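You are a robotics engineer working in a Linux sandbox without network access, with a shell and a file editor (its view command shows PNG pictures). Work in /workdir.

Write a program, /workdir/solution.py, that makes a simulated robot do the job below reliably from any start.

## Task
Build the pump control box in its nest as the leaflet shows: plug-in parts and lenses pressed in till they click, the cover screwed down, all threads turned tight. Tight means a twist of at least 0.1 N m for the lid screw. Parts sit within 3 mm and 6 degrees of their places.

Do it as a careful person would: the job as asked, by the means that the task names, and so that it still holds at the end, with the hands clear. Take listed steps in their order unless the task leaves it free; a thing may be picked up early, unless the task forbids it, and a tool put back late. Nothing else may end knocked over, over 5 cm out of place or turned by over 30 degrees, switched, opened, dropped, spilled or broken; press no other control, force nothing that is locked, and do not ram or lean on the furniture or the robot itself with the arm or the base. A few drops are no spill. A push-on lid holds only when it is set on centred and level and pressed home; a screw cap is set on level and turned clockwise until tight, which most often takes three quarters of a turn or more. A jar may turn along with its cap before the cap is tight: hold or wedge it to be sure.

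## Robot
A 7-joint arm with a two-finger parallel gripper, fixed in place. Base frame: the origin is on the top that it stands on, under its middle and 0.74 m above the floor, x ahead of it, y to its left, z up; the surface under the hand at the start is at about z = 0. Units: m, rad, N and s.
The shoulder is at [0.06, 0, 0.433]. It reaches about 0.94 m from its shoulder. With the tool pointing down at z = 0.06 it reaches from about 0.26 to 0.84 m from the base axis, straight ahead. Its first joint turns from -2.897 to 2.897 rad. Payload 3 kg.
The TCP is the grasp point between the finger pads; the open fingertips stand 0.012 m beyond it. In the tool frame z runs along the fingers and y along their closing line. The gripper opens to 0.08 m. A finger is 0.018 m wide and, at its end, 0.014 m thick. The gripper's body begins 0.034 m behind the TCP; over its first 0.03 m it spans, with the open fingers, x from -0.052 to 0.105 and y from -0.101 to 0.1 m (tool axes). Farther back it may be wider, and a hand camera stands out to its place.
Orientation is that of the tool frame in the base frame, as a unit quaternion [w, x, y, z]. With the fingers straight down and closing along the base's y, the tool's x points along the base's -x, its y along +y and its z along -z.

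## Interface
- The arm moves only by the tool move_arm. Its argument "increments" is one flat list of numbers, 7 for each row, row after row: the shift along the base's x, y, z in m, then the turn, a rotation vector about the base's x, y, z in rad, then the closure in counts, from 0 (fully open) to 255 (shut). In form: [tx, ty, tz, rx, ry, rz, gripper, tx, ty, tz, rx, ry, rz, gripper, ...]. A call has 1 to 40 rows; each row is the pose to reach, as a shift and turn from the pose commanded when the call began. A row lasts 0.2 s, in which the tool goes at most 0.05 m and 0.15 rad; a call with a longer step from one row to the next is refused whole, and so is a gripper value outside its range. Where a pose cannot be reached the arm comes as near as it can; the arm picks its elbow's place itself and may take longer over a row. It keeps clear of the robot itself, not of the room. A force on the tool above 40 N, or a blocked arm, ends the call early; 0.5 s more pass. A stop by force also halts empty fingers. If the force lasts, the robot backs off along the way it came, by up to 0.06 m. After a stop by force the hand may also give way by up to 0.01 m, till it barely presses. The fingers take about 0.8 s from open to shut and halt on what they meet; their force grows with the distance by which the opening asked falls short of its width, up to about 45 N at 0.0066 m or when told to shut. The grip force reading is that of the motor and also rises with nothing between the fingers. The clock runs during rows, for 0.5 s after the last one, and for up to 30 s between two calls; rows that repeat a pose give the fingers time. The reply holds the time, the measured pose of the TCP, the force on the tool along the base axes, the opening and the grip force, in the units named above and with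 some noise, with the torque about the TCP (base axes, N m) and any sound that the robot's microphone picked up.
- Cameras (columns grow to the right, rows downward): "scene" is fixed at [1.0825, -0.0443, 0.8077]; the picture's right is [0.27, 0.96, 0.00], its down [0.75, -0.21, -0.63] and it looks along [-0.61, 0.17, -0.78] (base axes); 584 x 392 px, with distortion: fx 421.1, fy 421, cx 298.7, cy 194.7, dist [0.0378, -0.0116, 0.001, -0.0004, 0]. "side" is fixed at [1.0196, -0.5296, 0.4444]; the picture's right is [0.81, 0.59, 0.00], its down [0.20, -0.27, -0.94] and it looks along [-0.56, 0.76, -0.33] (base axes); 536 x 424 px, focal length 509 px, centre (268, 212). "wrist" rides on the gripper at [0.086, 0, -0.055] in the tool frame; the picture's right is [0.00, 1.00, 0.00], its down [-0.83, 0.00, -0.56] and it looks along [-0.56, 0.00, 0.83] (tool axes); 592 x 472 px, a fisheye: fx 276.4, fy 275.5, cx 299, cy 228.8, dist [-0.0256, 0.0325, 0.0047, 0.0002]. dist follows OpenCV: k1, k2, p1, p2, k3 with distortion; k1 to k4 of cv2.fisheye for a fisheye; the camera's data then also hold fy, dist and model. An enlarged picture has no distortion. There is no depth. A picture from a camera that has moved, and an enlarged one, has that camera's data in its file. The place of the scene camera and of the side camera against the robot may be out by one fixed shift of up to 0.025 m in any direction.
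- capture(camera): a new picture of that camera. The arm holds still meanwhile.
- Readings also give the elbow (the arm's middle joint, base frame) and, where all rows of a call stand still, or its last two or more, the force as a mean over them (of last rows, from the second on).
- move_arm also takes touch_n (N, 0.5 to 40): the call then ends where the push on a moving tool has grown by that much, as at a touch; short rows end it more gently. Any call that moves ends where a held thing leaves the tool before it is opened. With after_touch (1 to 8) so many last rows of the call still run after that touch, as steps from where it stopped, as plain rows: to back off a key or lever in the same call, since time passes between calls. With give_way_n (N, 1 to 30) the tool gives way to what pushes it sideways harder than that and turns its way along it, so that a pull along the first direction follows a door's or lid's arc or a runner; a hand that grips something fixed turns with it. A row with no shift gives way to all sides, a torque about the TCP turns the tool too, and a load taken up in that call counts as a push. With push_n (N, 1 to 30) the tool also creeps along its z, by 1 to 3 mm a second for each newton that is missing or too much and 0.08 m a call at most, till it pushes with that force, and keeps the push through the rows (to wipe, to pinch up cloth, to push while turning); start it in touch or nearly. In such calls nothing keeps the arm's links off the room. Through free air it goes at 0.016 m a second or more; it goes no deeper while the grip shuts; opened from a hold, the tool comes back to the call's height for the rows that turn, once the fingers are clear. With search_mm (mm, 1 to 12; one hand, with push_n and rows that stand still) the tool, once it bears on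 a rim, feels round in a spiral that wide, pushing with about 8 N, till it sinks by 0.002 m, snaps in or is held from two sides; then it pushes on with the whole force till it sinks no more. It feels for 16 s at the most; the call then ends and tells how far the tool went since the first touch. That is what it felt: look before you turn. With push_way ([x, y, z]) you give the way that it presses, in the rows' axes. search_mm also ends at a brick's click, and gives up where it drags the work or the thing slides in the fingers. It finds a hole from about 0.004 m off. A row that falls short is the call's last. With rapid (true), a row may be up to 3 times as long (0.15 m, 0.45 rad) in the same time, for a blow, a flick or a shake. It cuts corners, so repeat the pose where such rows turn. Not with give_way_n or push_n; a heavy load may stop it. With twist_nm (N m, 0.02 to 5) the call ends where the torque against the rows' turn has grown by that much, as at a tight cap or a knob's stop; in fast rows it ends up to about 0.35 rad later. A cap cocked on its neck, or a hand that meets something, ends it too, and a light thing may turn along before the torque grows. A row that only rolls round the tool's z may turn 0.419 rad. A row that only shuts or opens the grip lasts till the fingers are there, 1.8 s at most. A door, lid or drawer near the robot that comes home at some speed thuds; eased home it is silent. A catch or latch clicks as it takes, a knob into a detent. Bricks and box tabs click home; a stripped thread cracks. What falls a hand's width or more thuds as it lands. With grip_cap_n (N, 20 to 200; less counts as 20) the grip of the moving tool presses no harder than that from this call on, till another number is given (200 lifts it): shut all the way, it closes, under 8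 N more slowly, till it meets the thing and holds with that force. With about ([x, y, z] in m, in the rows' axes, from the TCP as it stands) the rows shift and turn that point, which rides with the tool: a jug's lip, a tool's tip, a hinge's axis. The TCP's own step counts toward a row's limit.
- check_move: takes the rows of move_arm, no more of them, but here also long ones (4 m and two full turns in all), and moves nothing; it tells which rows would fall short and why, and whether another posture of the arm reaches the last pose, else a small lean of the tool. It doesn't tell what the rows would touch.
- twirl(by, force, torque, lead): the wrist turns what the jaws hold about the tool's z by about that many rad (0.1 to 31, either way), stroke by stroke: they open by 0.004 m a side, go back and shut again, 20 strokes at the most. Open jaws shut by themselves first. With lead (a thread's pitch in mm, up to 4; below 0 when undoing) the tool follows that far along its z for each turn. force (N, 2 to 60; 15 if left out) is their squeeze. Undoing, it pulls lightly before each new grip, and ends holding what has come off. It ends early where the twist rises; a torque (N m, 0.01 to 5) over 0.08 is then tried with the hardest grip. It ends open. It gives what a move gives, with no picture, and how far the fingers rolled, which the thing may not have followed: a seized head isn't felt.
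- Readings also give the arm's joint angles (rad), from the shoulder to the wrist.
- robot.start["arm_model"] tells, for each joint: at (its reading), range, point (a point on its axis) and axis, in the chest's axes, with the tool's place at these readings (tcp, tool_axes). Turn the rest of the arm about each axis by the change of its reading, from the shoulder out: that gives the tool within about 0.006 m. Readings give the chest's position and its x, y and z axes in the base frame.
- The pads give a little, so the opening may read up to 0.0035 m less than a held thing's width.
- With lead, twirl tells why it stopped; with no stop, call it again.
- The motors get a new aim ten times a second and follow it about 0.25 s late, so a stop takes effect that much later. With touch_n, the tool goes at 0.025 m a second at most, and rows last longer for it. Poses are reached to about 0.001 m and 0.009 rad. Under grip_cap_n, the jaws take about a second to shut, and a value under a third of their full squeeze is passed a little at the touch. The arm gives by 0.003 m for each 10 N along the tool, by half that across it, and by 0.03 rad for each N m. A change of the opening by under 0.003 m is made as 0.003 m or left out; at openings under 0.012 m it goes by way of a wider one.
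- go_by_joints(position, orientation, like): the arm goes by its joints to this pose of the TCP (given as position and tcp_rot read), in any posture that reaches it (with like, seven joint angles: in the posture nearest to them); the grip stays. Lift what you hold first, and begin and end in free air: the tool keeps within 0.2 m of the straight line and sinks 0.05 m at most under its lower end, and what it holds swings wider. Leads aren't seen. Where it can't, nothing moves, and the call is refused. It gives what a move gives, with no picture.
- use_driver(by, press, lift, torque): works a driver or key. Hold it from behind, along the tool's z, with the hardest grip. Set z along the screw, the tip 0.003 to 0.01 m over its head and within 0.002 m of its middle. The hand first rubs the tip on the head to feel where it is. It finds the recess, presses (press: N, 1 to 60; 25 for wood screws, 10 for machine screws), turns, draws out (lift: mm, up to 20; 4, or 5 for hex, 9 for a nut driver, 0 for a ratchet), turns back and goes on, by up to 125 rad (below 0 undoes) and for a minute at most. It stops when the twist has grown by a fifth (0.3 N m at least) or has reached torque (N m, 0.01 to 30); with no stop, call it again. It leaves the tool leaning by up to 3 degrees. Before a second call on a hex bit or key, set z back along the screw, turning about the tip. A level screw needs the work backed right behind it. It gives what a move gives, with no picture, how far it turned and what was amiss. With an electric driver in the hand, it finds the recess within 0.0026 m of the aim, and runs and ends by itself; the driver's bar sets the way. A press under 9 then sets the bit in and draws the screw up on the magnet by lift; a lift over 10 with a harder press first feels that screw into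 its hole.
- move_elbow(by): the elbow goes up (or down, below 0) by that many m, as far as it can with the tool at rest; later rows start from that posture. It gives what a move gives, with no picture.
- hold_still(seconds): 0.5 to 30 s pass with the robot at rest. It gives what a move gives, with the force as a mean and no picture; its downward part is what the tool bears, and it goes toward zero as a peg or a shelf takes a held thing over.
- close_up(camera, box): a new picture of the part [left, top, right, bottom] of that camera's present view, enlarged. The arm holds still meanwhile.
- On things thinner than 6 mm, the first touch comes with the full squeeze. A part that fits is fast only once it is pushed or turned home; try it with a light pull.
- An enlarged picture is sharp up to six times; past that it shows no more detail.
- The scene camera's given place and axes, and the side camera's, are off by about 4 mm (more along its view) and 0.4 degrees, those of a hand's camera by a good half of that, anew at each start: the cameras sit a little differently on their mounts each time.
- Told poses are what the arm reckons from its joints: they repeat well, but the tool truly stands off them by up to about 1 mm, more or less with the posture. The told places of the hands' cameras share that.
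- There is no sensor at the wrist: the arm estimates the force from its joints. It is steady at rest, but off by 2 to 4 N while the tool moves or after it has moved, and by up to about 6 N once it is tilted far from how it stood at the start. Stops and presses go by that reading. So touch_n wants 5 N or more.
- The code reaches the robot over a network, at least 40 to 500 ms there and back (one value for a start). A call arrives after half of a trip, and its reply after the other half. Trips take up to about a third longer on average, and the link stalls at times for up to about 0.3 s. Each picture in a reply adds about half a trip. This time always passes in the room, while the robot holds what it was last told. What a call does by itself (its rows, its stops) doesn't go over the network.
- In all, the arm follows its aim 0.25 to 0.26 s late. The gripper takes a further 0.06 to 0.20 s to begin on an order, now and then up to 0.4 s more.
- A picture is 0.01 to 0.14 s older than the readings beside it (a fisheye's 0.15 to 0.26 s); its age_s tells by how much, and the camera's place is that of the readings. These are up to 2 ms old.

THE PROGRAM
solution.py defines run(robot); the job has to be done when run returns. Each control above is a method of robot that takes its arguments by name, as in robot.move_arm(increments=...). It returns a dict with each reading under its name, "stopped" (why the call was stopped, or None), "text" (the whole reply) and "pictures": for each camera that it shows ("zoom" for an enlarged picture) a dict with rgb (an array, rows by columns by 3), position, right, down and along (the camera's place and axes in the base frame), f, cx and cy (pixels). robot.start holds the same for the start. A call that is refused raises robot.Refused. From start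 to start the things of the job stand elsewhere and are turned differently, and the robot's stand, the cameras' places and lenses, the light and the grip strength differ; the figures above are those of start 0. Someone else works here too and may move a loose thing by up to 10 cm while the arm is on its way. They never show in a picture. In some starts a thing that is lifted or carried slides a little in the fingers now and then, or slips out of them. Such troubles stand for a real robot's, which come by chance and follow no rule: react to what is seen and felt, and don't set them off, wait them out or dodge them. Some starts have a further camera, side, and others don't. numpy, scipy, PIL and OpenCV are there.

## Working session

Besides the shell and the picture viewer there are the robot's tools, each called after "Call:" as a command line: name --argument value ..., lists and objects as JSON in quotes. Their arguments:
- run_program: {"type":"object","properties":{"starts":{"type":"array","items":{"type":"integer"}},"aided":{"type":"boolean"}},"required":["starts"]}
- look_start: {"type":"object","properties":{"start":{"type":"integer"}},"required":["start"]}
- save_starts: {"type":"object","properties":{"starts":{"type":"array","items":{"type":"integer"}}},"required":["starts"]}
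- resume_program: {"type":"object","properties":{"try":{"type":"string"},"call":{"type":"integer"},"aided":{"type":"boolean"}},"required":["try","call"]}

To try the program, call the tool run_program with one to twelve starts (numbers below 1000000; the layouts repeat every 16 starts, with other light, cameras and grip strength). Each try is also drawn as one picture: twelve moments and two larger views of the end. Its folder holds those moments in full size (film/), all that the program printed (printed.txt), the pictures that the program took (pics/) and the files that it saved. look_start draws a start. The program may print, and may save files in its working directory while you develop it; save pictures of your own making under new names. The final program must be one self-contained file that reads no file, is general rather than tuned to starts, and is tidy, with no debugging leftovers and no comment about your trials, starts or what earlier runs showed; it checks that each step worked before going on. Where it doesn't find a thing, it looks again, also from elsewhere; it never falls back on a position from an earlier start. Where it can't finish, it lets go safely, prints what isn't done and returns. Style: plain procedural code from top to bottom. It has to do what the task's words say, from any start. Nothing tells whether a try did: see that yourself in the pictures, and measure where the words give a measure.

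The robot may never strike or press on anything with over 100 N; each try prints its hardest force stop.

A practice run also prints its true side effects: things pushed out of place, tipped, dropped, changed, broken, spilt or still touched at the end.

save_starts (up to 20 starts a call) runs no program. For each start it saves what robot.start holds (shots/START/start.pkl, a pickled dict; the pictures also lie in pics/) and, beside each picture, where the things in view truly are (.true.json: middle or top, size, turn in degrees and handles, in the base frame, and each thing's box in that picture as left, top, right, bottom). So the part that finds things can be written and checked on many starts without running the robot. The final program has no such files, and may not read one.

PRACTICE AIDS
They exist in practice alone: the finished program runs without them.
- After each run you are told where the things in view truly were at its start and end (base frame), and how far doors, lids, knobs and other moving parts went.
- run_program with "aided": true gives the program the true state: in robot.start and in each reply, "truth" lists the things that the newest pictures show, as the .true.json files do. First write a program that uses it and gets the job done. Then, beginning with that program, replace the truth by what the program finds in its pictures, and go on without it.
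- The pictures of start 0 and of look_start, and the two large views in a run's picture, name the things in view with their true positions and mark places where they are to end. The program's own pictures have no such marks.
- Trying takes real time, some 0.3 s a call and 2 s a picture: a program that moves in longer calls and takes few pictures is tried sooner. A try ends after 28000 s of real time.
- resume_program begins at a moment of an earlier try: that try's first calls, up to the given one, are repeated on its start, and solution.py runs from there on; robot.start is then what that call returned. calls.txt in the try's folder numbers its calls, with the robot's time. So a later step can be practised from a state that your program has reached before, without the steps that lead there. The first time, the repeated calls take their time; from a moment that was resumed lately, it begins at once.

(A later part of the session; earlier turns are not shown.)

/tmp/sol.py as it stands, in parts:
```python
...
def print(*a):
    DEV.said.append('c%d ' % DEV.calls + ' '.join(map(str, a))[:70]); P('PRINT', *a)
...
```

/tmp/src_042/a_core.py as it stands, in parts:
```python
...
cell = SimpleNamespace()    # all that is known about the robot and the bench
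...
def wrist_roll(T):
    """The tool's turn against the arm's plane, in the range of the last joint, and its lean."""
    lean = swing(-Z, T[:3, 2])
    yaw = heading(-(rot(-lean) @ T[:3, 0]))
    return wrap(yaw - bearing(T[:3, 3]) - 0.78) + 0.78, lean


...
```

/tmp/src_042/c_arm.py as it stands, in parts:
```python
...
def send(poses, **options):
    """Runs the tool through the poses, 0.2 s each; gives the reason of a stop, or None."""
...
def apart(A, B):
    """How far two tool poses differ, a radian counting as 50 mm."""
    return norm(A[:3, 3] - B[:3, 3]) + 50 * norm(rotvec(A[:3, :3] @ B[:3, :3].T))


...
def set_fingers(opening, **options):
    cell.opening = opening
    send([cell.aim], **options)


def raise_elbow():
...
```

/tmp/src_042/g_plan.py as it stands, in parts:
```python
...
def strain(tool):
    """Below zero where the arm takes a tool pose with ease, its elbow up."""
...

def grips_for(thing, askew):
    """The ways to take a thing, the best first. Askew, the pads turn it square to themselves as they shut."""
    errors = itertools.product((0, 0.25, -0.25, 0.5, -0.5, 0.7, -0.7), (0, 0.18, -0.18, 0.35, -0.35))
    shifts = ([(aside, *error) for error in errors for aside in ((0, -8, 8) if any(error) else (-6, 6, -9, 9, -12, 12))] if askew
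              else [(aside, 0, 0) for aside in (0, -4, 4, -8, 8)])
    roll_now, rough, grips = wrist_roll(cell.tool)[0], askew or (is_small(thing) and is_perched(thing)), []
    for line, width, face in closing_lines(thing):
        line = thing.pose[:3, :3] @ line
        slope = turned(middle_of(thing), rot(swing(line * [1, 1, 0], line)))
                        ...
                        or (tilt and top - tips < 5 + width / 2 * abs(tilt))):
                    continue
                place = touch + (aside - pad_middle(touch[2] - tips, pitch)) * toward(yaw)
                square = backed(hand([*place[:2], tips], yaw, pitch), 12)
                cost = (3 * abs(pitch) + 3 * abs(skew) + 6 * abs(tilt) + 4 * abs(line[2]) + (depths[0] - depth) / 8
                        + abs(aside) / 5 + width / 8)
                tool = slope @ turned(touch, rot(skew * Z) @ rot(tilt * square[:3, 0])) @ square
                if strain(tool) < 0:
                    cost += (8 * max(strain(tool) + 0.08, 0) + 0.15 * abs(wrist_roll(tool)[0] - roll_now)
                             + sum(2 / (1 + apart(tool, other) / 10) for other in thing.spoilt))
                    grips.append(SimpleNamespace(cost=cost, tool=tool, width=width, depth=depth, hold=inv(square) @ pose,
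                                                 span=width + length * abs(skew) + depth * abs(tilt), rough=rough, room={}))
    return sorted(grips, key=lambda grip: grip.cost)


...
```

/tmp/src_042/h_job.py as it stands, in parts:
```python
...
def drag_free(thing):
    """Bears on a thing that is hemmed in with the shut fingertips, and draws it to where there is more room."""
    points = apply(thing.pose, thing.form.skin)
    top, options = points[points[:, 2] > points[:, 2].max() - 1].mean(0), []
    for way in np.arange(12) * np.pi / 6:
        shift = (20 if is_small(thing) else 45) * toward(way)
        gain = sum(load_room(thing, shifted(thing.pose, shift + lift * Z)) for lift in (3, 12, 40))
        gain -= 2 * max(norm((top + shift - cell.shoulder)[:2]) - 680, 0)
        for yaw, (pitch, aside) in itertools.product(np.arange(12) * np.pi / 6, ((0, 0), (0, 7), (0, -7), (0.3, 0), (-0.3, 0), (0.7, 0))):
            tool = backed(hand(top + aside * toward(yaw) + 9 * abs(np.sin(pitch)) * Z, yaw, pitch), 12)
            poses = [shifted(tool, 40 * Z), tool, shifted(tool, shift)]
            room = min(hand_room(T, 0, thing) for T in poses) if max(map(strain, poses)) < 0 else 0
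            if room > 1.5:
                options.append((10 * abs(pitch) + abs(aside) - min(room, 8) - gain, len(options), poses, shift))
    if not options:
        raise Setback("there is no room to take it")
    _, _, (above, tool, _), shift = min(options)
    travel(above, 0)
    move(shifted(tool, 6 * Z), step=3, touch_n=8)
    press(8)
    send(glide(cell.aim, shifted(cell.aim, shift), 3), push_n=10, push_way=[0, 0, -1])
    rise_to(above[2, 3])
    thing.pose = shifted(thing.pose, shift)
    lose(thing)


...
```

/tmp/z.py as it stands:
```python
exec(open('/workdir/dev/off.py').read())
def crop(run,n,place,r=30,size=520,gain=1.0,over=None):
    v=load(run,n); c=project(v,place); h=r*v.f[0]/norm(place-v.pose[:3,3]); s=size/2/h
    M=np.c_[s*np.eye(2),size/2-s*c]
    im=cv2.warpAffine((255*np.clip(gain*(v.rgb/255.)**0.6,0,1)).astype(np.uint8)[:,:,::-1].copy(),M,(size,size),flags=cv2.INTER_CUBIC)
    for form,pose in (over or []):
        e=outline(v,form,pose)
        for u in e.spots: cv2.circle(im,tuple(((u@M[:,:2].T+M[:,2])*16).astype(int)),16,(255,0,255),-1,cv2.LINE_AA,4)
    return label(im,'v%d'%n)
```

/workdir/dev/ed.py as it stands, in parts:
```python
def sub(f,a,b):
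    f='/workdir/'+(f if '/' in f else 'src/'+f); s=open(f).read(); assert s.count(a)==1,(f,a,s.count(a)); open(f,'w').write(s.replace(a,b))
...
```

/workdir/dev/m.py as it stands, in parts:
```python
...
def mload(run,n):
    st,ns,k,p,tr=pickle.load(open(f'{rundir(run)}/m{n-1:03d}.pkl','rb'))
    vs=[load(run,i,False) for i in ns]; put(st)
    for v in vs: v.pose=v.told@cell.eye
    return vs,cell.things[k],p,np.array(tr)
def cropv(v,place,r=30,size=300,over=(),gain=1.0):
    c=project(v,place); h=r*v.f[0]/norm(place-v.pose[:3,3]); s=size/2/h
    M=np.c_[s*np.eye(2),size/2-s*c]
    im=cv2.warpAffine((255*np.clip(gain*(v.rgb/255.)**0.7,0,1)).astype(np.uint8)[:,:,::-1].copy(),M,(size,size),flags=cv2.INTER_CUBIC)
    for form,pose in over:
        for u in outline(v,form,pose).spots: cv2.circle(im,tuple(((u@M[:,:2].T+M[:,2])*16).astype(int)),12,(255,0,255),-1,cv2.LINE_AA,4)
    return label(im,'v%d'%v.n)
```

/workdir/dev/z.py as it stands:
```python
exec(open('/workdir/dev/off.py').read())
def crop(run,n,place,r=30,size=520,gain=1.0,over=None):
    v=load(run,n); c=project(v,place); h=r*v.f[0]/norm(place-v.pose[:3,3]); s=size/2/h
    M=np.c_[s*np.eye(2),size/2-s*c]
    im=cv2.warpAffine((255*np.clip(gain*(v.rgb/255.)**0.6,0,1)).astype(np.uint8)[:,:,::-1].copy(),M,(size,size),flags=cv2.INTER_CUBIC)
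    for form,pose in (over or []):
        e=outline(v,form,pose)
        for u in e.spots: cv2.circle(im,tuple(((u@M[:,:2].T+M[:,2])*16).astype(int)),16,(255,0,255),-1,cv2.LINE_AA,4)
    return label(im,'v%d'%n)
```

```bash
cd /workdir; cat > /tmp/e3.py <<'EOF'
exec(open('/workdir/dev/ed.py').read())
sub('h_job.py', '''                options.append((10 * abs(pitch) + abs(aside) - min(room, 8) - gain, len(options), poses, shift))
''', '''                cost = 30 * abs(pitch) + abs(aside) / 3 - min(room, 8) - gain + 3 * distrust(thing, tool)
                options.append((cost, len(options), poses, shift))
''')
sub('h_job.py', '''    _, _, (above, tool, _), shift = min(options)
''', '''    _, _, (above, tool, _), shift = min(options)
    thing.spoilt.append(tool)
''')
sub('g_plan.py', '''                    cost += (8 * max(strain(tool) + 0.08, 0) + 0.15 * abs(wrist_roll(tool)[0] - roll_now)
                             + sum(2 / (1 + apart(tool, other) / 10) for other in thing.spoilt))
''', '''                    cost += 8 * max(strain(tool) + 0.08, 0) + 0.15 * abs(wrist_roll(tool)[0] - roll_now) + distrust(thing, tool)
''')
sub('g_plan.py', '''def grips_for(thing, askew):''', '''def distrust(thing, tool):
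    """The cost of a tool pose for being like those that were tried in vain."""
    return sum(2 / (1 + apart(tool, other) / 10) for other in thing.spoilt)


def grips_for(thing, askew):''')
sub('c_arm.py', '''    cell.opening = opening
    send([cell.aim], **options)
''', '''    cell.opening = opening
    with contextlib.suppress(Bump):
        send([cell.aim], **options)
''')
EOF
python3 /tmp/e3.py; sh dev/lg.sh 042_start86 428 760 190 | grep -v "twirl\|scan v"
```

```text
c428 bear 14 1 [448.8 264.3 102.1] F [-3.3 -3.4 13.2]
c432 tips -0.1 
c432 ==== screw real 1061
c432 grip screw at [715.6 297.7 4. -0.3] yaw -15 pitch 0 side 0 w 11 d 4 open 23 P0>0 
c435 grip screw at [714.6 299.7 4. -0.1] yaw -15 pitch 0 side 0 w 11 d 4 open 23 P0>0 
c439 take gap 9.0 
c440 >> row 15: the held thing left the tool [378.5 269.5 144.5] gap 0.0 [-0.1 -1.2 0.1]
c440 PRINT screw: row 15: the held thing left the tool 
c455 make_out screw [444, 447, 450, 454] at [379. 269. 0.] [369. 269. 86.6] P2 tilt 0 0.66/1.00 true [] (32s)
c455 grip screw at [ 369. 269. 98.6 -144.5] yaw -54 pitch -28 side -0 w 11 d 4 open 18 final False short 0 P2>2 (22.8s)
c459 grip screw at [ 369. 269. 98.6 -144.5] yaw -54 pitch -28 side -0 w 11 d 4 open 18 final False short 0 P2>2 (23.6s)
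c462 PRINT screw: the fingers have not found it
c477 make_out screw [467, 470, 473, 476] at [369. 269. 0.] [369.1 266.8 90.4] P2 tilt 0 0.61/1.00 true [] (29s)
c477 grip screw at [369.1 266.8 102.4 166.9] yaw -141 pitch -28 side -0 w 11 d 4 open 19 final False short 0 P2>2 (47.0s)
c480 grip screw at [369.1 266.8 102.4 166.9] yaw -141 pitch -28 side -0 w 11 d 4 open 19 final False short 0 P2>2 (47.7s)
c483 PRINT screw: the fingers have not found it
c498 make_out screw [487, 491, 494, 497] at [369. 267. 0.] [369.1 267. 90. ] P2 tilt 0 0.63/1.00 true [] (27s)
c498 grip screw at [369.1 267. 102. 90.3] yaw 115 pitch 45 side 0 w 11 d 4 open 23 final False short 0 P2>2 (24.7s)
c502 grip screw at [369.1 267. 102. 90.3] yaw 115 pitch 45 side 0 w 11 d 4 open 23 final False short 0 P2>2 (25.0s)
c505 PRINT screw: the fingers have not found it
c520 make_out screw [509, 512, 516, 519] at [369. 267. 0.] [369. 266.9 90.2] P2 tilt 0 0.61/1.00 true [] (33s)
c520 grip screw at [ 369. 266.9 102.2 -129.9] yaw 45 pitch 45 side 0 w 11 d 4 open 23 final False short 0 P2>2 (25.0s)
c523 grip screw at [ 369. 266.9 102.2 -129.9] yaw 45 pitch 45 side 0 w 11 d 4 open 23 final False short 0 P2>2 (24.3s)
c526 PRINT screw: the fingers have not found it
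c541 make_out screw [530, 533, 536, 540] at [369. 267. 0.] [368.3 267.7 85.9] P2 tilt 0 0.65/1.00 true [] (29s)
c541 grip none (5.7s)
c545 press 8 [368.3 268. 110.2] F [ 0.4 -0.1 5.8] 
c547 drag_free [378.3 285.1 97.9 167.7] (3.3s)
c560 make_out screw [549, 552, 555, 559] at [378. 285. 0.] [376. 284. 76.9] P1 tilt 0 0.53/0.92 true [] (33s)
c560 grip none (13.7s)
c564 press 8 [372. 275.2 96.8] F [-1.3 -2.1 8. ] 
c566 drag_free [391.1 312.1 75.5 -23. ] (3.1s)
c580 make_out screw [568, 572, 576, 579] at [386. 301. 0.] [382.6 299.9 78.1] P1 tilt 0 0.56/0.98 true [] (29s)
c580 grip screw at [388.4 310.2 76.7 -25.6] yaw 151 pitch 0 side 7 w 24 d 5 open 32 final False short 0 P1>1 (1.6s)
c583 grip screw at [388.4 310.2 76.7 -25.6] yaw 151 pitch 0 side 7 w 24 d 5 open 32 final False short 0 P1>1 (1.7s)
c586 PRINT screw: the fingers have not found it
c601 make_out screw [590, 593, 597, 600] at [383. 300. 0.] [386.4 308.8 78.5] P1 tilt 0 0.61/0.99 true [] (23s)
c601 grip screw at [392.3 319.2 77. -27.8] yaw -30 pitch 0 side -7 w 24 d 5 open 32 final False short 0 P1>1 (1.6s)
c604 grip screw at [392.3 319.2 77. -27.8] yaw -30 pitch 0 side -7 w 24 d 5 open 32 final False short 0 P1>1 (1.6s)
c607 >> row 1: LIMIT at 40 N [387. 310.6 93.8] gap 18.3 [-1.5 -1.7 5.3]
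c607 PRINT screw: the hand has met something hard
c621 make_out screw [611, 614, 617, 620] at [386. 309. 0.] [391.2 318.6 79.1] P1 tilt 0 0.62/1.00 true [] (18s)
c621 grip screw at [397.2 328.9 77.6 -26.3] yaw 60 pitch -20 side 0 w 11 d 6 open 19 final True short 8 P1>0 
c626 grip screw at [397.2 328.9 77.6 -26.3] yaw 60 pitch -20 side 0 w 11 d 6 open 19 final True short 8 P1>0 
c630 take gap 9.6 (1.6s)
c634 check_grip v633 kept 0.61 slid 0.90 [-6.7 0.3 4.4] [ 0. 0. -0.]
c634 fit line_up cover v633 0.58/0.75 [ 0.8 -0.5 0. 0. 0. -0.3]
c639 feel_in True proud 7.7 
c643 see_in_seat v642 0.80 [ 0.2 0. -2.4 -0. 0. 0. ] 
c703 >> the twist at the wrist rose to the torque asked for [363.2 264.8 87.2] gap 16.1 [-1. -1.4 0.8]
c709 press 6 [363.4 264.9 90.2] F [-1.2 -2.4 7.5] 
c711 tips 0.1 
c732 ==== screw real 2299
c732 grip screw at [760.6 297.5 4. -0.3] yaw -150 pitch 0 side 0 w 11 d 4 open 23 P0>0 
c735 grip screw at [758.8 299.8 4. -0.4] yaw -150 pitch 0 side 0 w 11 d 4 open 23 P0>0 
c739 take gap 9.6 (2.2s)
c743 check_grip v742 kept 0.78 slid 0.77 [ 0. -0.1 0.2] [0. 0. 0.]
c743 fit line_up cover v742 0.57/0.66 [-0.8 1.3 0. 0. 0. 0. ]
c746 press 6 [535.3 264.7 90.3] F [-1. -4.5 6.8] 
c748 feel_in True proud 0.5 
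c752 see_in_seat v751 0.71 [-0.3 0.2 -0.3 -0. -0. 0. ] 
```

```bash
cd /workdir; grep -E "^c(46[1-2]|48[2-3]|50[4-5]|52[5-6]) " runs/042_start86/trace.txt | cut -c1-130; for d in runs/041_*; do grep "make_out screw" $d/log.txt | sed "s/^/$(basename $d | cut -c10-) /" | sed 's/make_out screw \[[^]]*\]//; s/  */ /g' | cut -c1-170 | awk 'NR<=7'; done; cat dev/m.py; cat dev/mt.py; cat dev/dropsB.py
```

```text
c461 993.8 take/move [366.8 270.8  90.9] roll -1.67 lean [-22.8 -16.2] gap 18.0 F [-0.9  0.1  0.6] q [1.86, 0.79, -0.78, 2.52, 0.3
c462 995.2 take/set_fingers [366.6 271.   91.9] roll -1.67 lean [-22.8 -16.2] gap 3.7 F [0.  0.  3.2] q [1.86, 0.79, -0.78, 2.52, 
c482 1093.6 take/move [371.4 268.5  94.8] roll 3.12 lean [-17.8  21.8] gap 18.6 F [-0.3 -1.9 -0.5] q [0.5, 0.56, 0.19, 2.28, -0.14
c483 1095.0 take/set_fingers [371.3 268.4  94.6] roll 3.12 lean [-17.8  21.8] gap 3.7 F [-0.4 -2.  -0.6] q [0.5, 0.56, 0.19, 2.28,
c504 1195.2 take/move [368.8 268.6  94.2] roll 1.30 lean [-40.7 -19.4] gap 22.3 F [-0.3 -0.2 -0.1] q [1.4, 0.64, -0.43, 2.34, -0.6
c505 1196.6 take/set_fingers [368.8 268.9  94.3] roll 1.29 lean [-40.8 -19.1] gap 3.7 F [-1.3 -0.7  0.6] q [1.4, 0.64, -0.42, 2.34
c525 1291.7 take/move [370.6 269.4  94.7] roll 0.07 lean [-31.7  31.9] gap 23.2 F [-0.6 -2.6 -1.8] q [0.64, 0.7, 0.09, 2.03, -0.1,
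c526 1293.2 take/set_fingers [370.1 269.   94.9] roll 0.07 lean [-31.7  31.9] gap 3.7 F [-0.3 -2.6 -1.3] q [0.64, 0.7, 0.09, 2.04,
72 272 c116 at [445. -70. 0.] [439.6 -74.3 77.7] P1 tilt 0 0.55/0.99 true [[440.0, -74.0, 78.0]] (44s)
72 352 c136 at [440. -74. 0.] [431.6 -80.6 77.5] P1 tilt 0 0.51/0.97 true [[431.0, -80.0, 78.0]] (25s)
72 438 c157 at [432. -81. 0.] NONE true [[424.0, -86.0, 78.0]] (25s)
72 498 c171 at [ 506. -132. 0.] [423.3 -87.3 75.8] P1 tilt 0 0.45/0.66 true [[424.0, -86.0, 78.0]] (33s)
72 580 c191 at [423. -87. 0.] NONE true [[418.0, -93.0, 78.0]] (37s)
72 645 c205 at [ 506. -132. 0.] NONE true [[418.0, -93.0, 78.0]] (37s)
72 714 c218 at [378. -5. 0.] NONE true [[418.0, -93.0, 78.0]] (46s)
73 287 c143 at [489. 277. 0.] [536.6 272.9 77.4] P1 tilt 0 0.59/0.95 true [[536.0, 273.0, 78.0]] (46s)
73 364 c165 at [537. 273. 0.] [535.3 284.8 78.1] P1 tilt 0 0.59/0.99 true [[536.0, 285.0, 78.0]] (42s)
73 441 c187 at [535. 285. 0.] [540.3 293.5 78.4] P1 tilt 0 0.60/0.99 true [[540.0, 294.0, 78.0]] (42s)
73 530 c215 at [519. 69. 0.] [517.3 68.9 4.4] P1 tilt 0 0.64/1.00 true [[518.0, 69.0, 4.0]] (36s)
73 653 c260 at [555. 280. 0.] NONE true [[536.0, 265.0, 70.0]] (33s)
73 719 c275 at [630. 264. -0.] NONE true [[536.0, 265.0, 70.0]] (42s)
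73 779 c289 at [450. 265. -0.] NONE true [[536.0, 265.0, 70.0]] (38s)
74 220 c119 at [365. 265. 0.] [305. 277.5 4.4] P1 tilt 0 0.46/0.92 true [[305.0, 276.0, 4.0]] (47s)
74 301 c140 at [305. 297. 0.] NONE true [[305.0, 287.0, 4.0]] (46s)
74 362 c153 at [271. 265. -0.] NONE true [[305.0, 287.0, 4.0]] (44s)
74 418 c167 at [451. 265. -0.] NONE true [[305.0, 287.0, 4.0]] (30s)
74 470 c180 at [271. 445. -0.] NONE true [[305.0, 287.0, 4.0]] (21s)
74 525 c195 at [451. 445. -0.] NONE true [[305.0, 287.0, 4.0]] (21s)
74 583 c208 at [ 91. 265. -0.] NONE true [[305.0, 287.0, 4.0]] (42s)
75 259 c122 at [364. 264. 0.] [359.7 274.5 76.8] P1 tilt 0 0.46/0.88 true [[359.0, 275.0, 78.0]] (51s)
75 400 c171 at [534. 265. 0.] NONE true [[367.0, 261.0, 72.0]] (37s)
75 461 c184 at [450. 265. -0.] NONE true [[367.0, 261.0, 72.0]] (35s)
75 529 c199 at [630. 265. -0.] NONE true [[367.0, 261.0, 72.0]] (39s)
75 590 c212 at [449. 445. -0.] NONE true [[367.0, 261.0, 72.0]] (21s)
75 643 c226 at [450. 85. -0.] NONE true [[367.0, 261.0, 72.0]] (27s)
75 705 c240 at [629. 445. -0.] NONE true [[367.0, 261.0, 72.0]] (9s)
76 307 c144 at [366. 266. 0.] NONE true [[320.0, 235.0, 8.0]] (36s)
76 361 c157 at [451. 266. 0.] NONE true [[320.0, 235.0, 8.0]] (37s)
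76 432 c170 at [271. 266. 0.] NONE true [[320.0, 235.0, 8.0]] (37s)
76 495 c184 at [451. 446. 0.] NONE true [[320.0, 235.0, 8.0]] (22s)
76 548 c197 at [451. 86. 0.] NONE true [[320.0, 235.0, 8.0]] (36s)
76 603 c210 at [271. 446. 0.] NONE true [[320.0, 235.0, 8.0]] (16s)
76 694 c239 at [562. 271. 0.] NONE true [[320.0, 235.0, 8.0]] (40s)
77 330 c150 at [397. 269. 0.] [384.6 309.1 90.1] P2 tilt 0 0.55/1.00 true [[385.0, 309.0, 86.0]] (30s)
77 434 c171 at [385. 309. 0.] [384.7 309.4 90. ] P2 tilt 0 0.57/1.00 true [[385.0, 309.0, 86.0]] (26s)
77 536 c191 at [385. 309. 0.] [385. 310. 89.7] P2 tilt 0 0.55/1.00 true [[385.0, 309.0, 86.0]] (27s)
77 609 c208 at [385. 310. 0.] NONE true [[385.0, 309.0, 86.0]] (20s)
77 662 c221 at [450. 266. -0.] [385. 309.7 90.1] P2 tilt 0 0.62/0.93 true [[385.0, 309.0, 86.0]] (37s)
79 233 c120 at [458. -81. 0.] [ 494.4 -113.1 94.2] P1 tilt 0 0.58/0.98 true [[494.0, -113.0, 94.0]] (23s)
79 308 c141 at [ 494. -113. 0.] [ 488.2 -107.1 94.8] P1 tilt 0 0.49/1.00 true [[488.0, -107.0, 94.0]] (43s)
79 433 c190 at [445. -70. 0.] [421.6 -15.8 4.4] P1 tilt 0 0.46/0.95 true [[567.0, -191.0, 70.0]] (42s)
79 512 c211 at [422. 4. 0.] NONE true [[567.0, -191.0, 70.0]] (37s)
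79 573 c224 at [379. -4. 0.] [417. -7.3 4.4] P1 tilt 0 0.60/1.00 true [[567.0, -191.0, 70.0]] (43s)
79 654 c245 at [427. 10. 0.] NONE true [[567.0, -191.0, 70.0]] (48s)
79 723 c263 at [379. -4. 0.] [422.6 1.9 4.4] P1 tilt 0 0.58/1.00 true [[567.0, -191.0, 70.0]] (45s)
81 273 c119 at [444. -70. 0.] [459.6 -50.9 78.5] P1 tilt 0 0.54/0.99 true [[461.0, -51.0, 78.0]] (45s)
81 358 c139 at [460. -51. 0.] NONE true [[451.0, -55.0, 78.0]] (38s)
81 424 c153 at [ 505. -131. 0.] NONE true [[451.0, -55.0, 78.0]] (36s)
81 491 c166 at [377. -4. 0.] NONE true [[451.0, -55.0, 78.0]] (39s)
81 560 c182 at [632. -3. 0.] NONE true [[451.0, -55.0, 78.0]] (23s)
81 616 c194 at [504. 124. 0.] NONE true [[451.0, -55.0, 78.0]] (17s)
81 667 c208 at [ 378. -258. 0.] NONE true [[451.0, -55.0, 78.0]] (34s)
82 210 c115 at [716. 299. 0.] NONE true [[697.0, 352.0, 4.0]] (53s)
82 269 c129 at [631. 265. 0.] [696.8 351.2 4.4] P1 tilt 0 0.51/1.00 true [[697.0, 352.0, 4.0]] (47s)
82 348 c154 at [541. 318. 0.] NONE true [[612.0, 346.0, 4.0]] (38s)
82 405 c168 at [451. 264. 0.] NONE true [[612.0, 346.0, 4.0]] (36s)
82 461 c182 at [631. 265. 0.] NONE true [[612.0, 346.0, 4.0]] (40s)
82 516 c196 at [450. 444. 0.] NONE true [[612.0, 346.0, 4.0]] (24s)
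82 568 c209 at [630. 445. 0.] NONE true [[612.0, 346.0, 4.0]] (10s)
exec(open('/workdir/dev/z.py').read())
def mload(run,n):
    st,ns,k,p,tr=pickle.load(open(f'{rundir(run)}/m{n-1:03d}.pkl','rb'))
    vs=[load(run,i,False) for i in ns]; put(st)
    for v in vs: v.pose=v.told@cell.eye
    return vs,cell.things[k],p,np.array(tr)
def cropv(v,place,r=30,size=300,over=(),gain=1.0):
    c=project(v,place); h=r*v.f[0]/norm(place-v.pose[:3,3]); s=size/2/h
    M=np.c_[s*np.eye(2),size/2-s*c]
    im=cv2.warpAffine((255*np.clip(gain*(v.rgb/255.)**0.7,0,1)).astype(np.uint8)[:,:,::-1].copy(),M,(size,size),flags=cv2.INTER_CUBIC)
    for form,pose in over:
        for u in outline(v,form,pose).spots: cv2.circle(im,tuple(((u@M[:,:2].T+M[:,2])*16).astype(int)),12,(255,0,255),-1,cv2.LINE_AA,4)
    return label(im,'v%d'%v.n)
# full make_out on the recorded cases: python3 dev/mt.py [kinds|all] [step] [offset]
exec(open('/workdir/dev/m.py').read())
import multiprocessing as mp,collections
cv2.setNumThreads(1)
S=pickle.load(open('/workdir/dev/mset.pkl','rb'))
a=sys.argv[1]
if ':' in a: S=[c for c in S if f"{c['run'][-2:]}:{c['call']}" in a.split(',')]
else:
    S=[c for c in S if not c['dup'] and (a=='all' or c['kind'] in a.split(','))]
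    if len(sys.argv)>2: S=S[int(sys.argv[3]) if len(sys.argv)>3 else 0::int(sys.argv[2])]
def one(c):
    vs,t,p,_=mload(c['run'],c['call']); t0=time.process_time(); make_out(vs,t,p); s='NONE'
    if t.sure:
        r=fit(vs,t.form,t.pose,(0.01,)*6,(0.6,),screens(vs[0],t)); e=99 if c['true'] is None else norm(middle_of(t)-c['true'])
        s='%s P%d tilt %.0f %.2f/%.2f err %.1f'%(middle_of(t).round(),posture(t.pose),np.degrees(norm(toppling(t,t.pose))),r.support,r.shown,e)
    bad=(t.sure and e>2.5) or (not t.sure and c['true'] is not None)
    print('BAD' if bad else 'ok ',c['run'][-2:],c['call'],c['kind'],s,'%.0fs'%(time.process_time()-t0),'| was',c['text'][c['text'].index(']')+1:],c['true'] if bad else '',flush=True)
with mp.Pool(2) as P: list(P.imap_unordered(one,S))

# ---- practice: let things fall on purpose, to exercise the recovery
import zlib
DROP = SimpleNamespace(done=set(), rng=None, job=None, p=0.35, pB=1.0)
_set_in = set_in
def set_in(thing, way):
    rng = DROP.rng
    if thing.number not in DROP.done:
        DROP.done.add(thing.number)
        if rng.random() < (DROP.p if DROP.job == 'A' else float(is_small(thing))):
            goal = end_pose(way, cell.grip, HOVER); mode = rng.choice(['lift', 'travel', 'seat'], p=[0.35, 0.4, 0.25])
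            if mode != 'lift':
                t = 1.0 if mode == 'seat' else rng.uniform(0.3, 0.97)
                path = glide(cell.aim, goal, 5); T = path[min(int(t * len(path)), len(path) - 1)]
                T = shifted(T, [*rng.normal(0, 2, 2), 0])
                while min(hand_room(T, cell.gap + 10), load_room(thing, T @ cell.grip)) < 15 and T[2, 3] < 250: T = shifted(T, 10 * Z)
                try: travel(T)
                except Setback: pass
            way_on = unit((goal - cell.aim)[:3, 3] * [1, 1, 0]) * 22 if mode == 'travel' else Z * (10 if mode == 'lift' else 0)
            P('DROP', thing.kind, mode, apply(cell.tool @ cell.grip, thing.form.middle).round())
            cell.opening = min(cell.width + 12, 80)
            send([shifted(cell.aim, k * way_on) for k in (1, 2)])
            steady(); set_fingers(0)
            if mode != 'seat': raise Setback('dropped')
    return _set_in(thing, way)
_build_in2 = build_in
def build_in(kind, host, seats):
    if not seats: return
    try: _build_in2(kind, host, seats)
    except Impasse as e:
        P('PRINT GAVE UP', kind, e); DEV.said.append('GAVE UP ' + kind)
        if kind in ('board', 'cover'): raise
        with contextlib.suppress(Setback): recover()
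        for t in things(kind):
            if t.number in DROP.done and not t.done: t.done = True
        seats.pop(0)
_survey2 = survey
def survey():
    _survey2()
    DROP.rng = np.random.default_rng(zlib.crc32(cell.lens.rgb.tobytes()))
    c = things('cover')[0].pose[:3, 3]
    DROP.job = 'B' if DROP.rng.random() < DROP.pB or (c[0] < 50 and c[1] < 290) else 'A'
    P('JOB', DROP.job)
    for kind, host, seats in DROP.steps:
        if (kind in ('cover', 'screw', 'green lens', 'red lens')) != (DROP.job == 'B'): seats.clear()
_steps2 = leaflet_steps
def leaflet_steps():
    DROP.steps = _steps2(); return DROP.steps
def screw_down(thing, seat): pass
_find2 = find
def find(thing):
    global examine
    ex, n = examine, [0]
    def limited(t, p):
        n[0] += 1
        if n[0] > 7 or time.time() - DEV.t0 > 3000: raise Impasse('not found')
        ex(t, p)
    examine = limited
    try: _find2(thing)
    finally: examine = ex
```

```bash
cd /workdir; cat src/e_fit.py; cat src/d_cam.py
```

```text
# ---------------------------------------------------------------- matching shapes to pictures

HUES = {"red": (3, 9), "orange": (23, 9), "yellow": (44, 11), "lemon": (62, 22), "green": (125, 22), "teal": (171, 12),
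        "blue": (218, 22)}


def ramp(values, none, full):
    return np.clip((values - none) / (full - none), 0, 1)


def tint(view, colour):
    """How surely each pixel has a colour, from 0 to 1."""
    if colour not in view.tints:
        balanced = (cv2.GaussianBlur(view.rgb.astype(float), (0, 0), 0.7) / cell.grey).astype(np.float32)
        hue, saturation, value = cv2.split(cv2.cvtColor(balanced, cv2.COLOR_RGB2HSV))
        if colour in HUES:
            middle, spread = HUES[colour]
            off = np.abs((hue - middle + 180) % 360 - 180)
            sure = ramp(saturation, 0.2, 0.45) * ramp(off, spread + 5, spread) * ramp(value, 8, 16)
        elif colour == "black":
            usual = cv2.medianBlur(cv2.resize(view.rgb[..., 1], (64, 64), interpolation=cv2.INTER_AREA), 31)
            sure = ramp(value / (cv2.resize(usual, view.size) + 1.0), 0.7, 0.45) * ramp(saturation * value, 30, 20)
        elif colour == "white":
            sure = ramp(value / np.percentile(value, 97), 0.5, 1.0) * ramp(saturation, 0.4, 0.25)
        else:
            sure = ramp(saturation, 0.4, 0.25)
        view.tints[colour] = sure.astype(np.float32)
    return view.tints[colour]


def sample(view, layer, points):
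    """The values of a layer of a picture where points show."""
    spots = np.clip(project(view, points) + 0.5, 0, view.size - 1).astype(int)
    return layer[spots[..., 1], spots[..., 0]]


def in_sight(view, points, others=()):
    """Which points lie in the picture with neither the hand nor other solids in front of them."""
    eye, spots = view.pose[:3, 3], project(view, points)
    seen = ((spots > 4) & (spots < view.size - 5)).all(1) & (unit(points - eye) @ view.pose[:3, 2] > 0.5)
    for solids, T in [*others, (hand_solids(view.gap), view.tool)]:
        seen &= ~blocked(solids, apply(inv(T), points), apply(inv(T), eye)).any(1)
    return seen


def outline(view, form, pose, others=()):
    """The edges of a shape that a view can show, as points in the shape's frame and in the picture."""
    eye = apply(inv(pose), view.pose[:3, 3])
    core, first, second, along = (form.edges[:, k:k + 3] for k in (0, 3, 6, 9))
    radius, owner = form.edges[:, 12], form.edges[:, 13]
    ray = unit(eye - core)
    a, b = (first * ray).sum(1), (second * ray).sum(1)
    crease = (a > 0) & (b > 0)
    out = unit(np.where(crease[:, None], first + second, abs(b)[:, None] * first + abs(a)[:, None] * second))
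    points = core + radius[:, None] * out + 0.1 * ray * (owner < 0)[:, None]
    keep = np.flatnonzero((a * b < 0) | (crease & (radius < 2.5) & (np.minimum(a, b) > 0.1)))
    rest = owner[:, None] != np.arange(len(form.solids))
    keep = keep[~(blocked(form.solids, points[keep], eye) & rest[keep]).any(1)]
    beside = points[keep] + 0.5 * out[keep]
    backed = (blocked(form.solids, beside - 300 * ray[keep], eye) & rest[keep])[:, :form.matched].any(1)
    outer = ~backed & (owner[keep] >= 0) & ~crease[keep]
    spots, ahead, aside = project(view, apply(pose, [points[keep], points[keep] + along[keep], beside]))
    across = unit(ahead - spots)[:, ::-1] * [1, -1]
    scale = view.f[0] / norm(points[keep] - eye, axis=1)
    weight = np.where(crease[keep], 0.3, 1.0) * np.clip(norm(ahead - spots, axis=1) / scale, 0.1, 1)
    seen = in_sight(view, apply(pose, points[keep]), others)
    across *= np.where((across * (aside - spots)).sum(1, keepdims=True) < 0, -1, 1)
    return SimpleNamespace(points=points[keep][seen], spots=spots[seen], across=across[seen], scale=scale[seen],
                           outer=outer[seen], weight=weight[seen] / max(weight.sum(), 1))


def trace(view, form, pose, reach, others=()):
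    """Looks across each edge of a shape, reach mm to either side, for the edge in the picture."""
    edge = outline(view, form, pose, others)
    if len(edge.points) < 5:
        return None
    span = max(2.0, reach * np.median(edge.scale))
    steps = np.arange(-np.ceil(span) - 2.5, np.ceil(span) + 2.6, 0.5)
    line = edge.spots[:, None] + steps[:, None] * edge.across[:, None]
    grids = [(line + aside * edge.across[:, None, ::-1] * [1, -1]).astype(np.float32) for aside in range(-2, 3)]
    light, colour = (np.mean([cv2.remap(layer, grid, None, cv2.INTER_LINEAR, borderMode=cv2.BORDER_REPLICATE)
                              for grid in grids], 0) for layer in (view.soft, tint(view, form.colour)))
    slope, steps = norm(light[:, 5:-3] - light[:, 3:-5], axis=2), steps[5:-5]
    left, middle, right = slope[:, :-2], slope[:, 1:-1], slope[:, 2:]
    peaks = middle * ((middle >= left) & (middle > right))
    leaves = ramp(colour[:, :-10] - colour[:, 10:], 0.1, 0.6) * edge.outer[:, None]
    best = np.arange(len(line)), (np.sqrt(peaks) * (0.15 + leaves) * np.exp(-(steps / span) ** 2)).argmax(1)
    offset = steps[best[1]] + 0.25 * (left - right)[best] / np.minimum((left - 2 * middle + right)[best], -1e-3)
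    strength = ramp(peaks[best], 0.1, 0.3)
    close = np.exp(-(offset / np.maximum(1.0, (0.35 + form.radius / 200) * edge.scale)) ** 2)
    return SimpleNamespace(view=view, points=edge.points, spots=edge.spots + offset[:, None] * edge.across,
                           across=edge.across / edge.scale[:, None],
                           weight=edge.weight * strength * (1 + min(reach, 3) * leaves[best]),
                           shown=edge.weight.sum(), support=edge.weight @ (strength * close) / edge.weight.sum())


def signs_agree(view, form, pose, others):
    """How well the picture has a shape's colours where they belong, from 0 to 1."""
    agree = 1.0
    for colour, points in form.signs:
        points = apply(pose, points)
        points = points[in_sight(view, points, others)]
        if len(points) > 2:
            agree *= ramp(sample(view, tint(view, colour), points).mean(), -0.1, 0.25)
    return agree


def fit(views, form, pose, slack, reaches, others=(), axes=np.eye(3), eye_slack=np.zeros(6)):
    """Moves a shape till its edges lie on those in the pictures.

    slack tells how far each of the six ways of a nudge is expected to go, along the given axes;
    eye_slack does the same for the camera on its mount.
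    """
    pivot = frame(apply(pose, form.middle), axes)
    slack, x = np.r_[slack, eye_slack], np.zeros(12)
    free = np.flatnonzero(slack)

    def moved(x):
        return pivot @ nudge(x[:6] * slack[:6]) @ inv(pivot) @ pose, cell.eye @ nudge(x[6:] * slack[6:])

    def misses(x):
        T, eye = moved(x)
        return np.concatenate([((project(t.view, apply(T, t.points), t.view.told @ eye) - t.spots) * t.across).sum(1)
                               for t in traces])

    for reach in reaches:
        for view in views:
            view.pose = view.told @ moved(x)[1]
        traces = [t for t in (trace(view, form, moved(x)[0], reach, others) for view in views) if t]
        if not traces:
            return SimpleNamespace(pose=pose, eye=cell.eye, support=0.0, shown=0.0)
        miss = misses(x)
        slopes = np.array([misses(x + 0.01 * np.eye(12)[k]) - miss for k in free]).T / 0.01
        trust, step = 1500 * np.concatenate([t.weight for t in traces]), np.zeros(len(free))
        for _ in range(6):
            weight = trust / (1 + ((miss + slopes @ step) / (0.35 * reach)) ** 2)
            step = -np.linalg.solve(slopes.T * weight @ slopes + np.eye(len(free)), slopes.T @ (weight * miss) + x[free])
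        x[free] += step
    pose, eye = moved(x)
    return SimpleNamespace(pose=pose, eye=eye, shown=np.mean([t.shown for t in traces]),
                           support=np.mean([t.support * signs_agree(t.view, form, pose, others) for t in traces]))


def ground(view, spots, height):
    """Where the rays through pixels meet a level plane."""
    flat = (np.asarray(spots, float) - view.centre) / view.f
    if view.fisheye is None:
        rays = np.concatenate([flat, np.ones_like(flat[..., :1])], -1)
    else:
        angles = np.linspace(0, 1.5, 300)
        bent = angles * (1 + sum(k * angles ** (2 * i + 2) for i, k in enumerate(view.fisheye)))
        angle = np.interp(norm(flat, axis=-1, keepdims=True), bent, angles)
        rays = np.concatenate([unit(flat) * np.sin(angle), np.cos(angle)], -1)
    rays = rays @ view.pose[:3, :3].T
    return view.pose[:3, 3] + rays * (height - view.pose[2, 3]) / np.minimum(rays[..., 2:], -0.05)


def edge_maps(view, corner, zoom, size):
    """For eight directions, how well an edge runs near each pixel of a rescaled cut-out."""
    soft = cv2.GaussianBlur(view.soft, (0, 0), 0.6 / zoom)
    cut = cv2.warpAffine(soft, np.c_[zoom * np.eye(2), -zoom * corner], (size, size), borderMode=cv2.BORDER_REPLICATE)
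    dx, dy = cv2.Sobel(cut, cv2.CV_32F, 1, 0) / 8, cv2.Sobel(cut, cv2.CV_32F, 0, 1) / 8
    full = np.sqrt((dx ** 2 + dy ** 2).sum(2)) + 1e-6
    maps = []
    for angle in np.arange(8) * np.pi / 8:
        part = norm(dx * np.cos(angle) + dy * np.sin(angle), axis=2)
        sharp = part - 0.8 * cv2.blur(part, (9, 9))
        edge = np.clip(sharp / 0.3, 0, 1) * (part / full) ** 6
        maps.append(cv2.GaussianBlur(cv2.dilate(edge.astype(np.float32), np.ones((3, 3))), (0, 0), 1.0))
    return np.array(maps)


def rater(view, form, middle, radius, grain):
    """A function that rates, to about grain mm, how well a view shows a shape at a pose plus each of some shifts."""
    zoom = norm(middle - view.pose[:3, 3]) / view.f[0] / grain
    size = 2 * (int(1.5 * radius / grain) + 80)
    corner = project(view, middle) - size / 2 / zoom
    maps = edge_maps(view, corner, zoom, size)

    def rate(pose, shifts):
        edge = outline(view, form, pose)
        some = slice(None, None, 1 + len(edge.points) // 90)
        spots = project(view, apply(pose, edge.points[some]) + shifts[:, None])
        cells = np.clip((spots - corner) * zoom + 0.5, 0, size - 1).astype(int)
        way = np.round(heading(edge.across[some].T) * 8 / np.pi).astype(int) % 8
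        score = maps[way, cells[..., 1], cells[..., 0]] @ edge.weight[some] * some.step
        for colour, points in form.signs:
            points = apply(pose, points[::1 + len(points) // 40]) + shifts[:, None]
            score += 0.4 * sample(view, tint(view, colour), points).mean(1)
        return score

    return rate


def merit(result):
    return result.support * min(result.shown, 0.7)


def match(view, form, place, radius, rests, others):
    """The best pose of a shape that rests, in one of the given ways, within radius of a place."""
    grain = form.radius / 36
    rate = rater(view, form, place + apply(rests[0], form.middle)[2] * Z, radius, grain)
    steps = np.arange(-radius, radius + grain, 2 * grain)
    shifts = np.array([(x, y, 0) for x in steps for y in steps if np.hypot(x, y) < radius + 2 * grain])
    found = []
    for rest in rests:
        poses = [at(*place, yaw) @ rest
                 for yaw in np.arange(0, (form.repeat if abs(rest[2, 2]) > 0.9 else 2 * np.pi) + 0.01, np.radians(5))]
        table = np.array([rate(pose, shifts) for pose in poses])
        scores = table.max(1)
        peaks = scores * (scores >= np.maximum(np.roll(scores, 1), np.roll(scores, -1)))
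        found += [fit([view], form, shifted(poses[k], shifts[table[k].argmax()]), (9, 9, 0, 0, 0, 9),
                      grain * np.array([6, 4, 3, 2, 1, 1]), others) for k in np.argsort(-peaks)[:4]]
    return max(found, key=merit)


def attitudes(form):
    """The rotations that a shape may have after a fall, evenly spread."""
    spacing = 0.33 if form.repeat else 0.2
    return [rot(tilt * toward(way)) @ rot(spin * Z) for tilt in np.arange(0, form.most_tilt, spacing * 0.95)
            for way in np.linspace(0, 2 * np.pi, 1 + int(2 * np.pi * np.sin(tilt) / spacing), endpoint=False)
            for spin in np.arange(0, form.repeat + 0.01 - spacing / 2 * bool(form.repeat), spacing)]


def match_in_space(views, form, middle, others):
    """The best poses of a shape, tilted anyhow, whose middle is near a place that several views show."""
    grain, reach = form.radius / 16, form.radius / 2
    fine, count = (grain, 9) if form.repeat else (0.6 * grain, 11)
    rates = [rater(view, form, middle, reach, fine) for view in views]
    shifts = np.array([shift for shift in itertools.product(np.linspace(-reach, reach, count), repeat=3) if norm(shift) < 1.1 * reach])
    poses = [frame(middle - R @ form.middle, R) for R in attitudes(form)]
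    table = np.array([sum(rate(pose, shifts) for rate in rates) for pose in poses])
    found = [fit(views, form, shifted(poses[k], shifts[table[k].argmax()]), (9,) * 6, grain * np.array([3, 2, 1.5, 1]), others)
             for k in np.argsort(-table.max(1))[:14]]
    return [fit(views, form, result.pose, (9,) * 6, grain * np.array([1.5, 1, 0.7, 0.5, 0.5]), others)
            for result in sorted(found, key=merit)[-5:]]


# ---------------------------------------------------------------- the hand camera

def nudge(x):
    """A small displacement: three shifts in mm, three turns in degrees."""
    return frame(x[:3], rot(np.radians(x[3:6])))


def told_pose(picture):
    u, _, vt = np.linalg.svd(np.array([picture[axis] for axis in ("right", "down", "along")]).T)
    return frame(1000 * np.array(picture["position"]), u @ vt)


def view_of(picture):
    told = told_pose(picture)
    return SimpleNamespace(rgb=picture["rgb"], told=told, pose=told @ cell.eye, tool=cell.tool,
                           f=np.array([picture["f"], picture.get("fy", picture["f"])]),
                           centre=np.array([picture["cx"], picture["cy"]]),
                           fisheye=picture["dist"] if picture.get("model") == "fisheye" else None,
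                           size=np.array(picture["rgb"].shape[1::-1]), gap=cell.gap, tints={},
                           soft=cv2.GaussianBlur(np.sqrt(picture["rgb"].astype(np.float32)), (0, 0), 0.8))


def project(view, points, pose=None):
    pose = view.pose if pose is None else pose
    p = (np.asarray(points, float) - pose[:3, 3]) @ pose[:3, :3]
    if view.fisheye is None:
        return p[..., :2] / np.maximum(p[..., 2:], 1.0) * view.f + view.centre
    r = norm(p[..., :2], axis=-1, keepdims=True) + 1e-9
    t = np.arctan2(r, p[..., 2:])
    k = view.fisheye
    return p[..., :2] / r * t * (1 + k[0] * t ** 2 + k[1] * t ** 4 + k[2] * t ** 6 + k[3] * t ** 8) * view.f + view.centre


def steady():
    """Pictures are a little older than their readings, so the arm has to be at rest."""
    note(cell.robot.hold_still(seconds=0.5))


def capture():
    steady()
    return view_of(note(cell.robot.capture(camera="wrist"))["pictures"]["wrist"])


def enlarge(place, radius):
    """An enlarged picture of what lies within radius of a place."""
    steady()
    eye = cell.tool @ cell.mount @ cell.eye
    half = np.clip(cell.lens.f[0] * np.arctan(radius / norm(place - eye[:3, 3])), 36, 200)
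    middle = np.clip(project(cell.lens, place, eye), half, cell.lens.size - half)
    box = [int(v) for v in (*(middle - half), *(middle + half))]
    return view_of(note(cell.robot.close_up(camera="wrist", box=box))["pictures"]["zoom"])
```

```bash
cd /workdir; cat dev/off.py; cat > /tmp/v.py <<'EOF'
exec(open('/workdir/dev/m.py').read())
ims=[]
for run,n in (('041_start72',157),('041_start74',140),('041_start75',171),('041_start76',144),('041_start77',150),('041_start82',154)):
    vs,t,p,tr=mload(run,n)
    print(run,n,p,tr,len(vs))
    for v in vs[:4]: ims.append(cropv(v,tr[0],22,260))
    ims+= [np.zeros((260,260,3),np.uint8)]*(4-len(vs[:4]))
cv2.imwrite('/workdir/pics/m.png',np.vstack([np.hstack(ims[i:i+4]) for i in range(0,len(ims),4)]))
EOF
python3 /tmp/v.py
```

```text
import sys,glob,pickle,time,os
G=globals()
for f in sorted(glob.glob('/workdir/src/[a-z]_*.py')): exec(compile(open(f).read(),f,'exec'),G)
np.set_printoptions(precision=2,suppress=True,linewidth=170)
cell.mount=frame((86, 0, -55), np.array([[0, 1, 0], [-0.8269, 0, -0.5624], [-0.5624, 0, 0.8269]]).T); cell.eye=np.eye(4); cell.shoulder=np.array([60.,0,433])
def V(s,n):
    v=pickle.load(open(f'/workdir/data/{s}/{n}.pkl' if not n.startswith('/') else n,'rb')); v.pose=v.told@cell.eye; v.soft=cv2.GaussianBlur(np.sqrt(v.rgb.astype(np.float32)),(0,0),0.8); v.tints={}; v.name=n; return v
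def TRUTH(s): return pickle.load(open(f'/workdir/data/{s}/truth.pkl','rb'))
NAMES={'cable grommet':'grommet','control board':'board','control box cover':'cover','fuse carrier':'fuse','motor relay':'relay','program module':'module','plug-in capacitor':'capacitor','green lamp lens':'green lens','red lamp lens':'red lens','lid screw':'screw'}
def tpose(t):
    c=np.array(t['centre'])*1000; k=NAMES.get(t['name'],t['name']); return k,at(c[0],c[1],4 if k in('screw','green lens','red lens') else 0,np.radians(t['yaw']))
def draw(v,form,pose,im=None,s=1,col=(255,0,255),others=()):
    if im is None: im=cv2.resize(v.rgb,None,fx=s,fy=s,interpolation=cv2.INTER_CUBIC)[:,:,::-1].copy()
    e=outline(v,form,pose,others)
    for u,o in zip((e.spots+.5)*s-.5,e.outer):
        cv2.circle(im,tuple((u*16).astype(int)),16,col if o else (0,255,255),-1,cv2.LINE_AA,4)
    return im
def sheet(ims,cols,out='/workdir/pics/m.png',size=None):
    if size: ims=[cv2.resize(i,None,fx=size/i.shape[1],fy=size/i.shape[1],interpolation=cv2.INTER_AREA) for i in ims]
    H=max(i.shape[0] for i in ims);W=max(i.shape[1] for i in ims)
    ims=[cv2.copyMakeBorder(i,0,H-i.shape[0],0,W-i.shape[1],0) for i in ims]
    while len(ims)%cols: ims.append(np.zeros_like(ims[0]))
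    cv2.imwrite(out,np.vstack([np.hstack(ims[i:i+cols]) for i in range(0,len(ims),cols)]))
def label(im,t):
    cv2.putText(im,t,(4,22),0,0.8,(0,0,0),4); cv2.putText(im,t,(4,22),0,0.8,(0,255,255),2); return im
def xyy(T): return np.array([*T[:3,3],np.degrees(heading(T[:3,0]))])

def balance(s):
    flat=V(s,'sw2').rgb.reshape(-1,3).astype(float); plain=flat[(flat.min(1)>0.65*flat.max(1))&(flat.max(1)>50)&(flat.max(1)<245)]
    cell.grey=np.median(plain/plain[:,1:2],0)
def ortho(v,F,x0,x1,y0,y1,res,step=10):
    a,b=np.meshgrid(np.arange(x0,x1,res),np.arange(y1,y0,-res)); uv=project(v,apply(F,np.stack([a,b,0*a],-1))).astype(np.float32)
    im=cv2.remap(v.rgb,uv,None,cv2.INTER_CUBIC)[:,:,::-1].copy()
    for x in range(-2000,2000,step):
        if x0<x<x1:
            cv2.putText(im,str(x),(int((x-x0)/res)-12,12),0,0.35,(0,255,255),1) if x%(2*step)==0 else 0
            for y in range(-2000,2000,step):
                if y0<y<y1:
                    cv2.circle(im,(int(round((x-x0)/res)),int(round((y1-y)/res))),1,(255,0,255),-1)
                    if x-step<=x0 and y%(2*step)==0: cv2.putText(im,str(y),(0,int((y1-y)/res)+4),0,0.35,(0,255,255),1)
    return im
def tune(build,p,steps,cases,rounds=3,slack=(3,3,0,0,0,3),reaches=(1.5,.8,.8)):
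    # cases: list of (start,[views],pose,eye)
    p=dict(p)
    def val(p,upd=False):
        f=build(**p); o=[]
        for c in cases:
            cell.eye,cell.grey=c['eye'],c['grey']; r=fit(c['views'],f,c['pose'],slack,reaches,c.get('others',())); o.append(r.support)
            if upd: c['pose']=r.pose
        return np.mean(o)
    val(p,True); best=val(p,True); print('start',round(best,4))
    for k in range(rounds):
        for n,h in steps.items():
            h=h/2**k
            for it in range(5):
                a,b=val({**p,n:p[n]-h}),val({**p,n:p[n]+h})
                if max(a,b)<=best: break
                p[n]+=h if b>a else -h; val(p,True); best=val(p)
        print(round(best,4),{n:round(v,2) for n,v in p.items()})
    return p
def case(s,names,pose):
    EY=pickle.load(open('/workdir/dev/eyes.pkl','rb')); cell.eye=EY[s][0]; balance(s)
    return dict(views=[V(s,n) for n in names],pose=pose,eye=cell.eye,grey=cell.grey,s=s)
def fresh():
    cell.things=[new_thing(*it) for it in enumerate(KINDS)]; cell.base=things('base')[0]; cell.held=None
def drawall(v):
    im=None
    for t in cell.things:
        if t.sure and t is not cell.held: im=draw(v,t.form,t.pose,im,others=screens(v,t))
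    return im if im is not None else v.rgb[:,:,::-1].copy()

def rundir(run):
    run=str(run)
    if run.startswith('/'): return run
    a,_,b=run.partition('_')
    return sorted(glob.glob(f'/workdir/runs/{int(a):03d}_start'+(b or '*')))[0]
def load(run,n,restore=True):
    d=rundir(run)
    vv,st=pickle.load(open(f'{d}/v{n:03d}.pkl','rb')); v=SimpleNamespace(**vv)
    v.rgb=cv2.imread(f'{d}/v{n:03d}.png')[:,:,::-1].copy(); v.soft=cv2.GaussianBlur(np.sqrt(v.rgb.astype(np.float32)),(0,0),0.8); v.tints={}
    if restore: put(st)
    return v
def put(st):
    for k,x in st.items():
        if k not in('things','held') and x is not None: setattr(cell,k,x)
    cell.things=[SimpleNamespace(**{**vars(new_thing(t['number'],t['kind'])),**t}) for t in st['things']]
    cell.held=None if st['held'] is None else cell.things[st['held']]
    if cell.things: cell.base=things('base')[0]
def known(v,s=1):
    im=cv2.resize(v.rgb,None,fx=s,fy=s,interpolation=cv2.INTER_CUBIC)[:,:,::-1].copy()
    for t in cell.things:
        if t.pose is not None: draw(v,t.form,v.tool@cell.grip if t is cell.held else t.pose,im,s,(255,0,255) if t.sure else (0,0,255))
    return label(im,'v%d'%v.n)Traceback (most recent call last):
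  File "/tmp/v.py", line 4, in <module>
    vs,t,p,tr=mload(run,n)
              ~~~~~^^^^^^^
  File "<string>", line 3, in mload
  File "<string>", line 76, in rundir
IndexError: list index out of range
```

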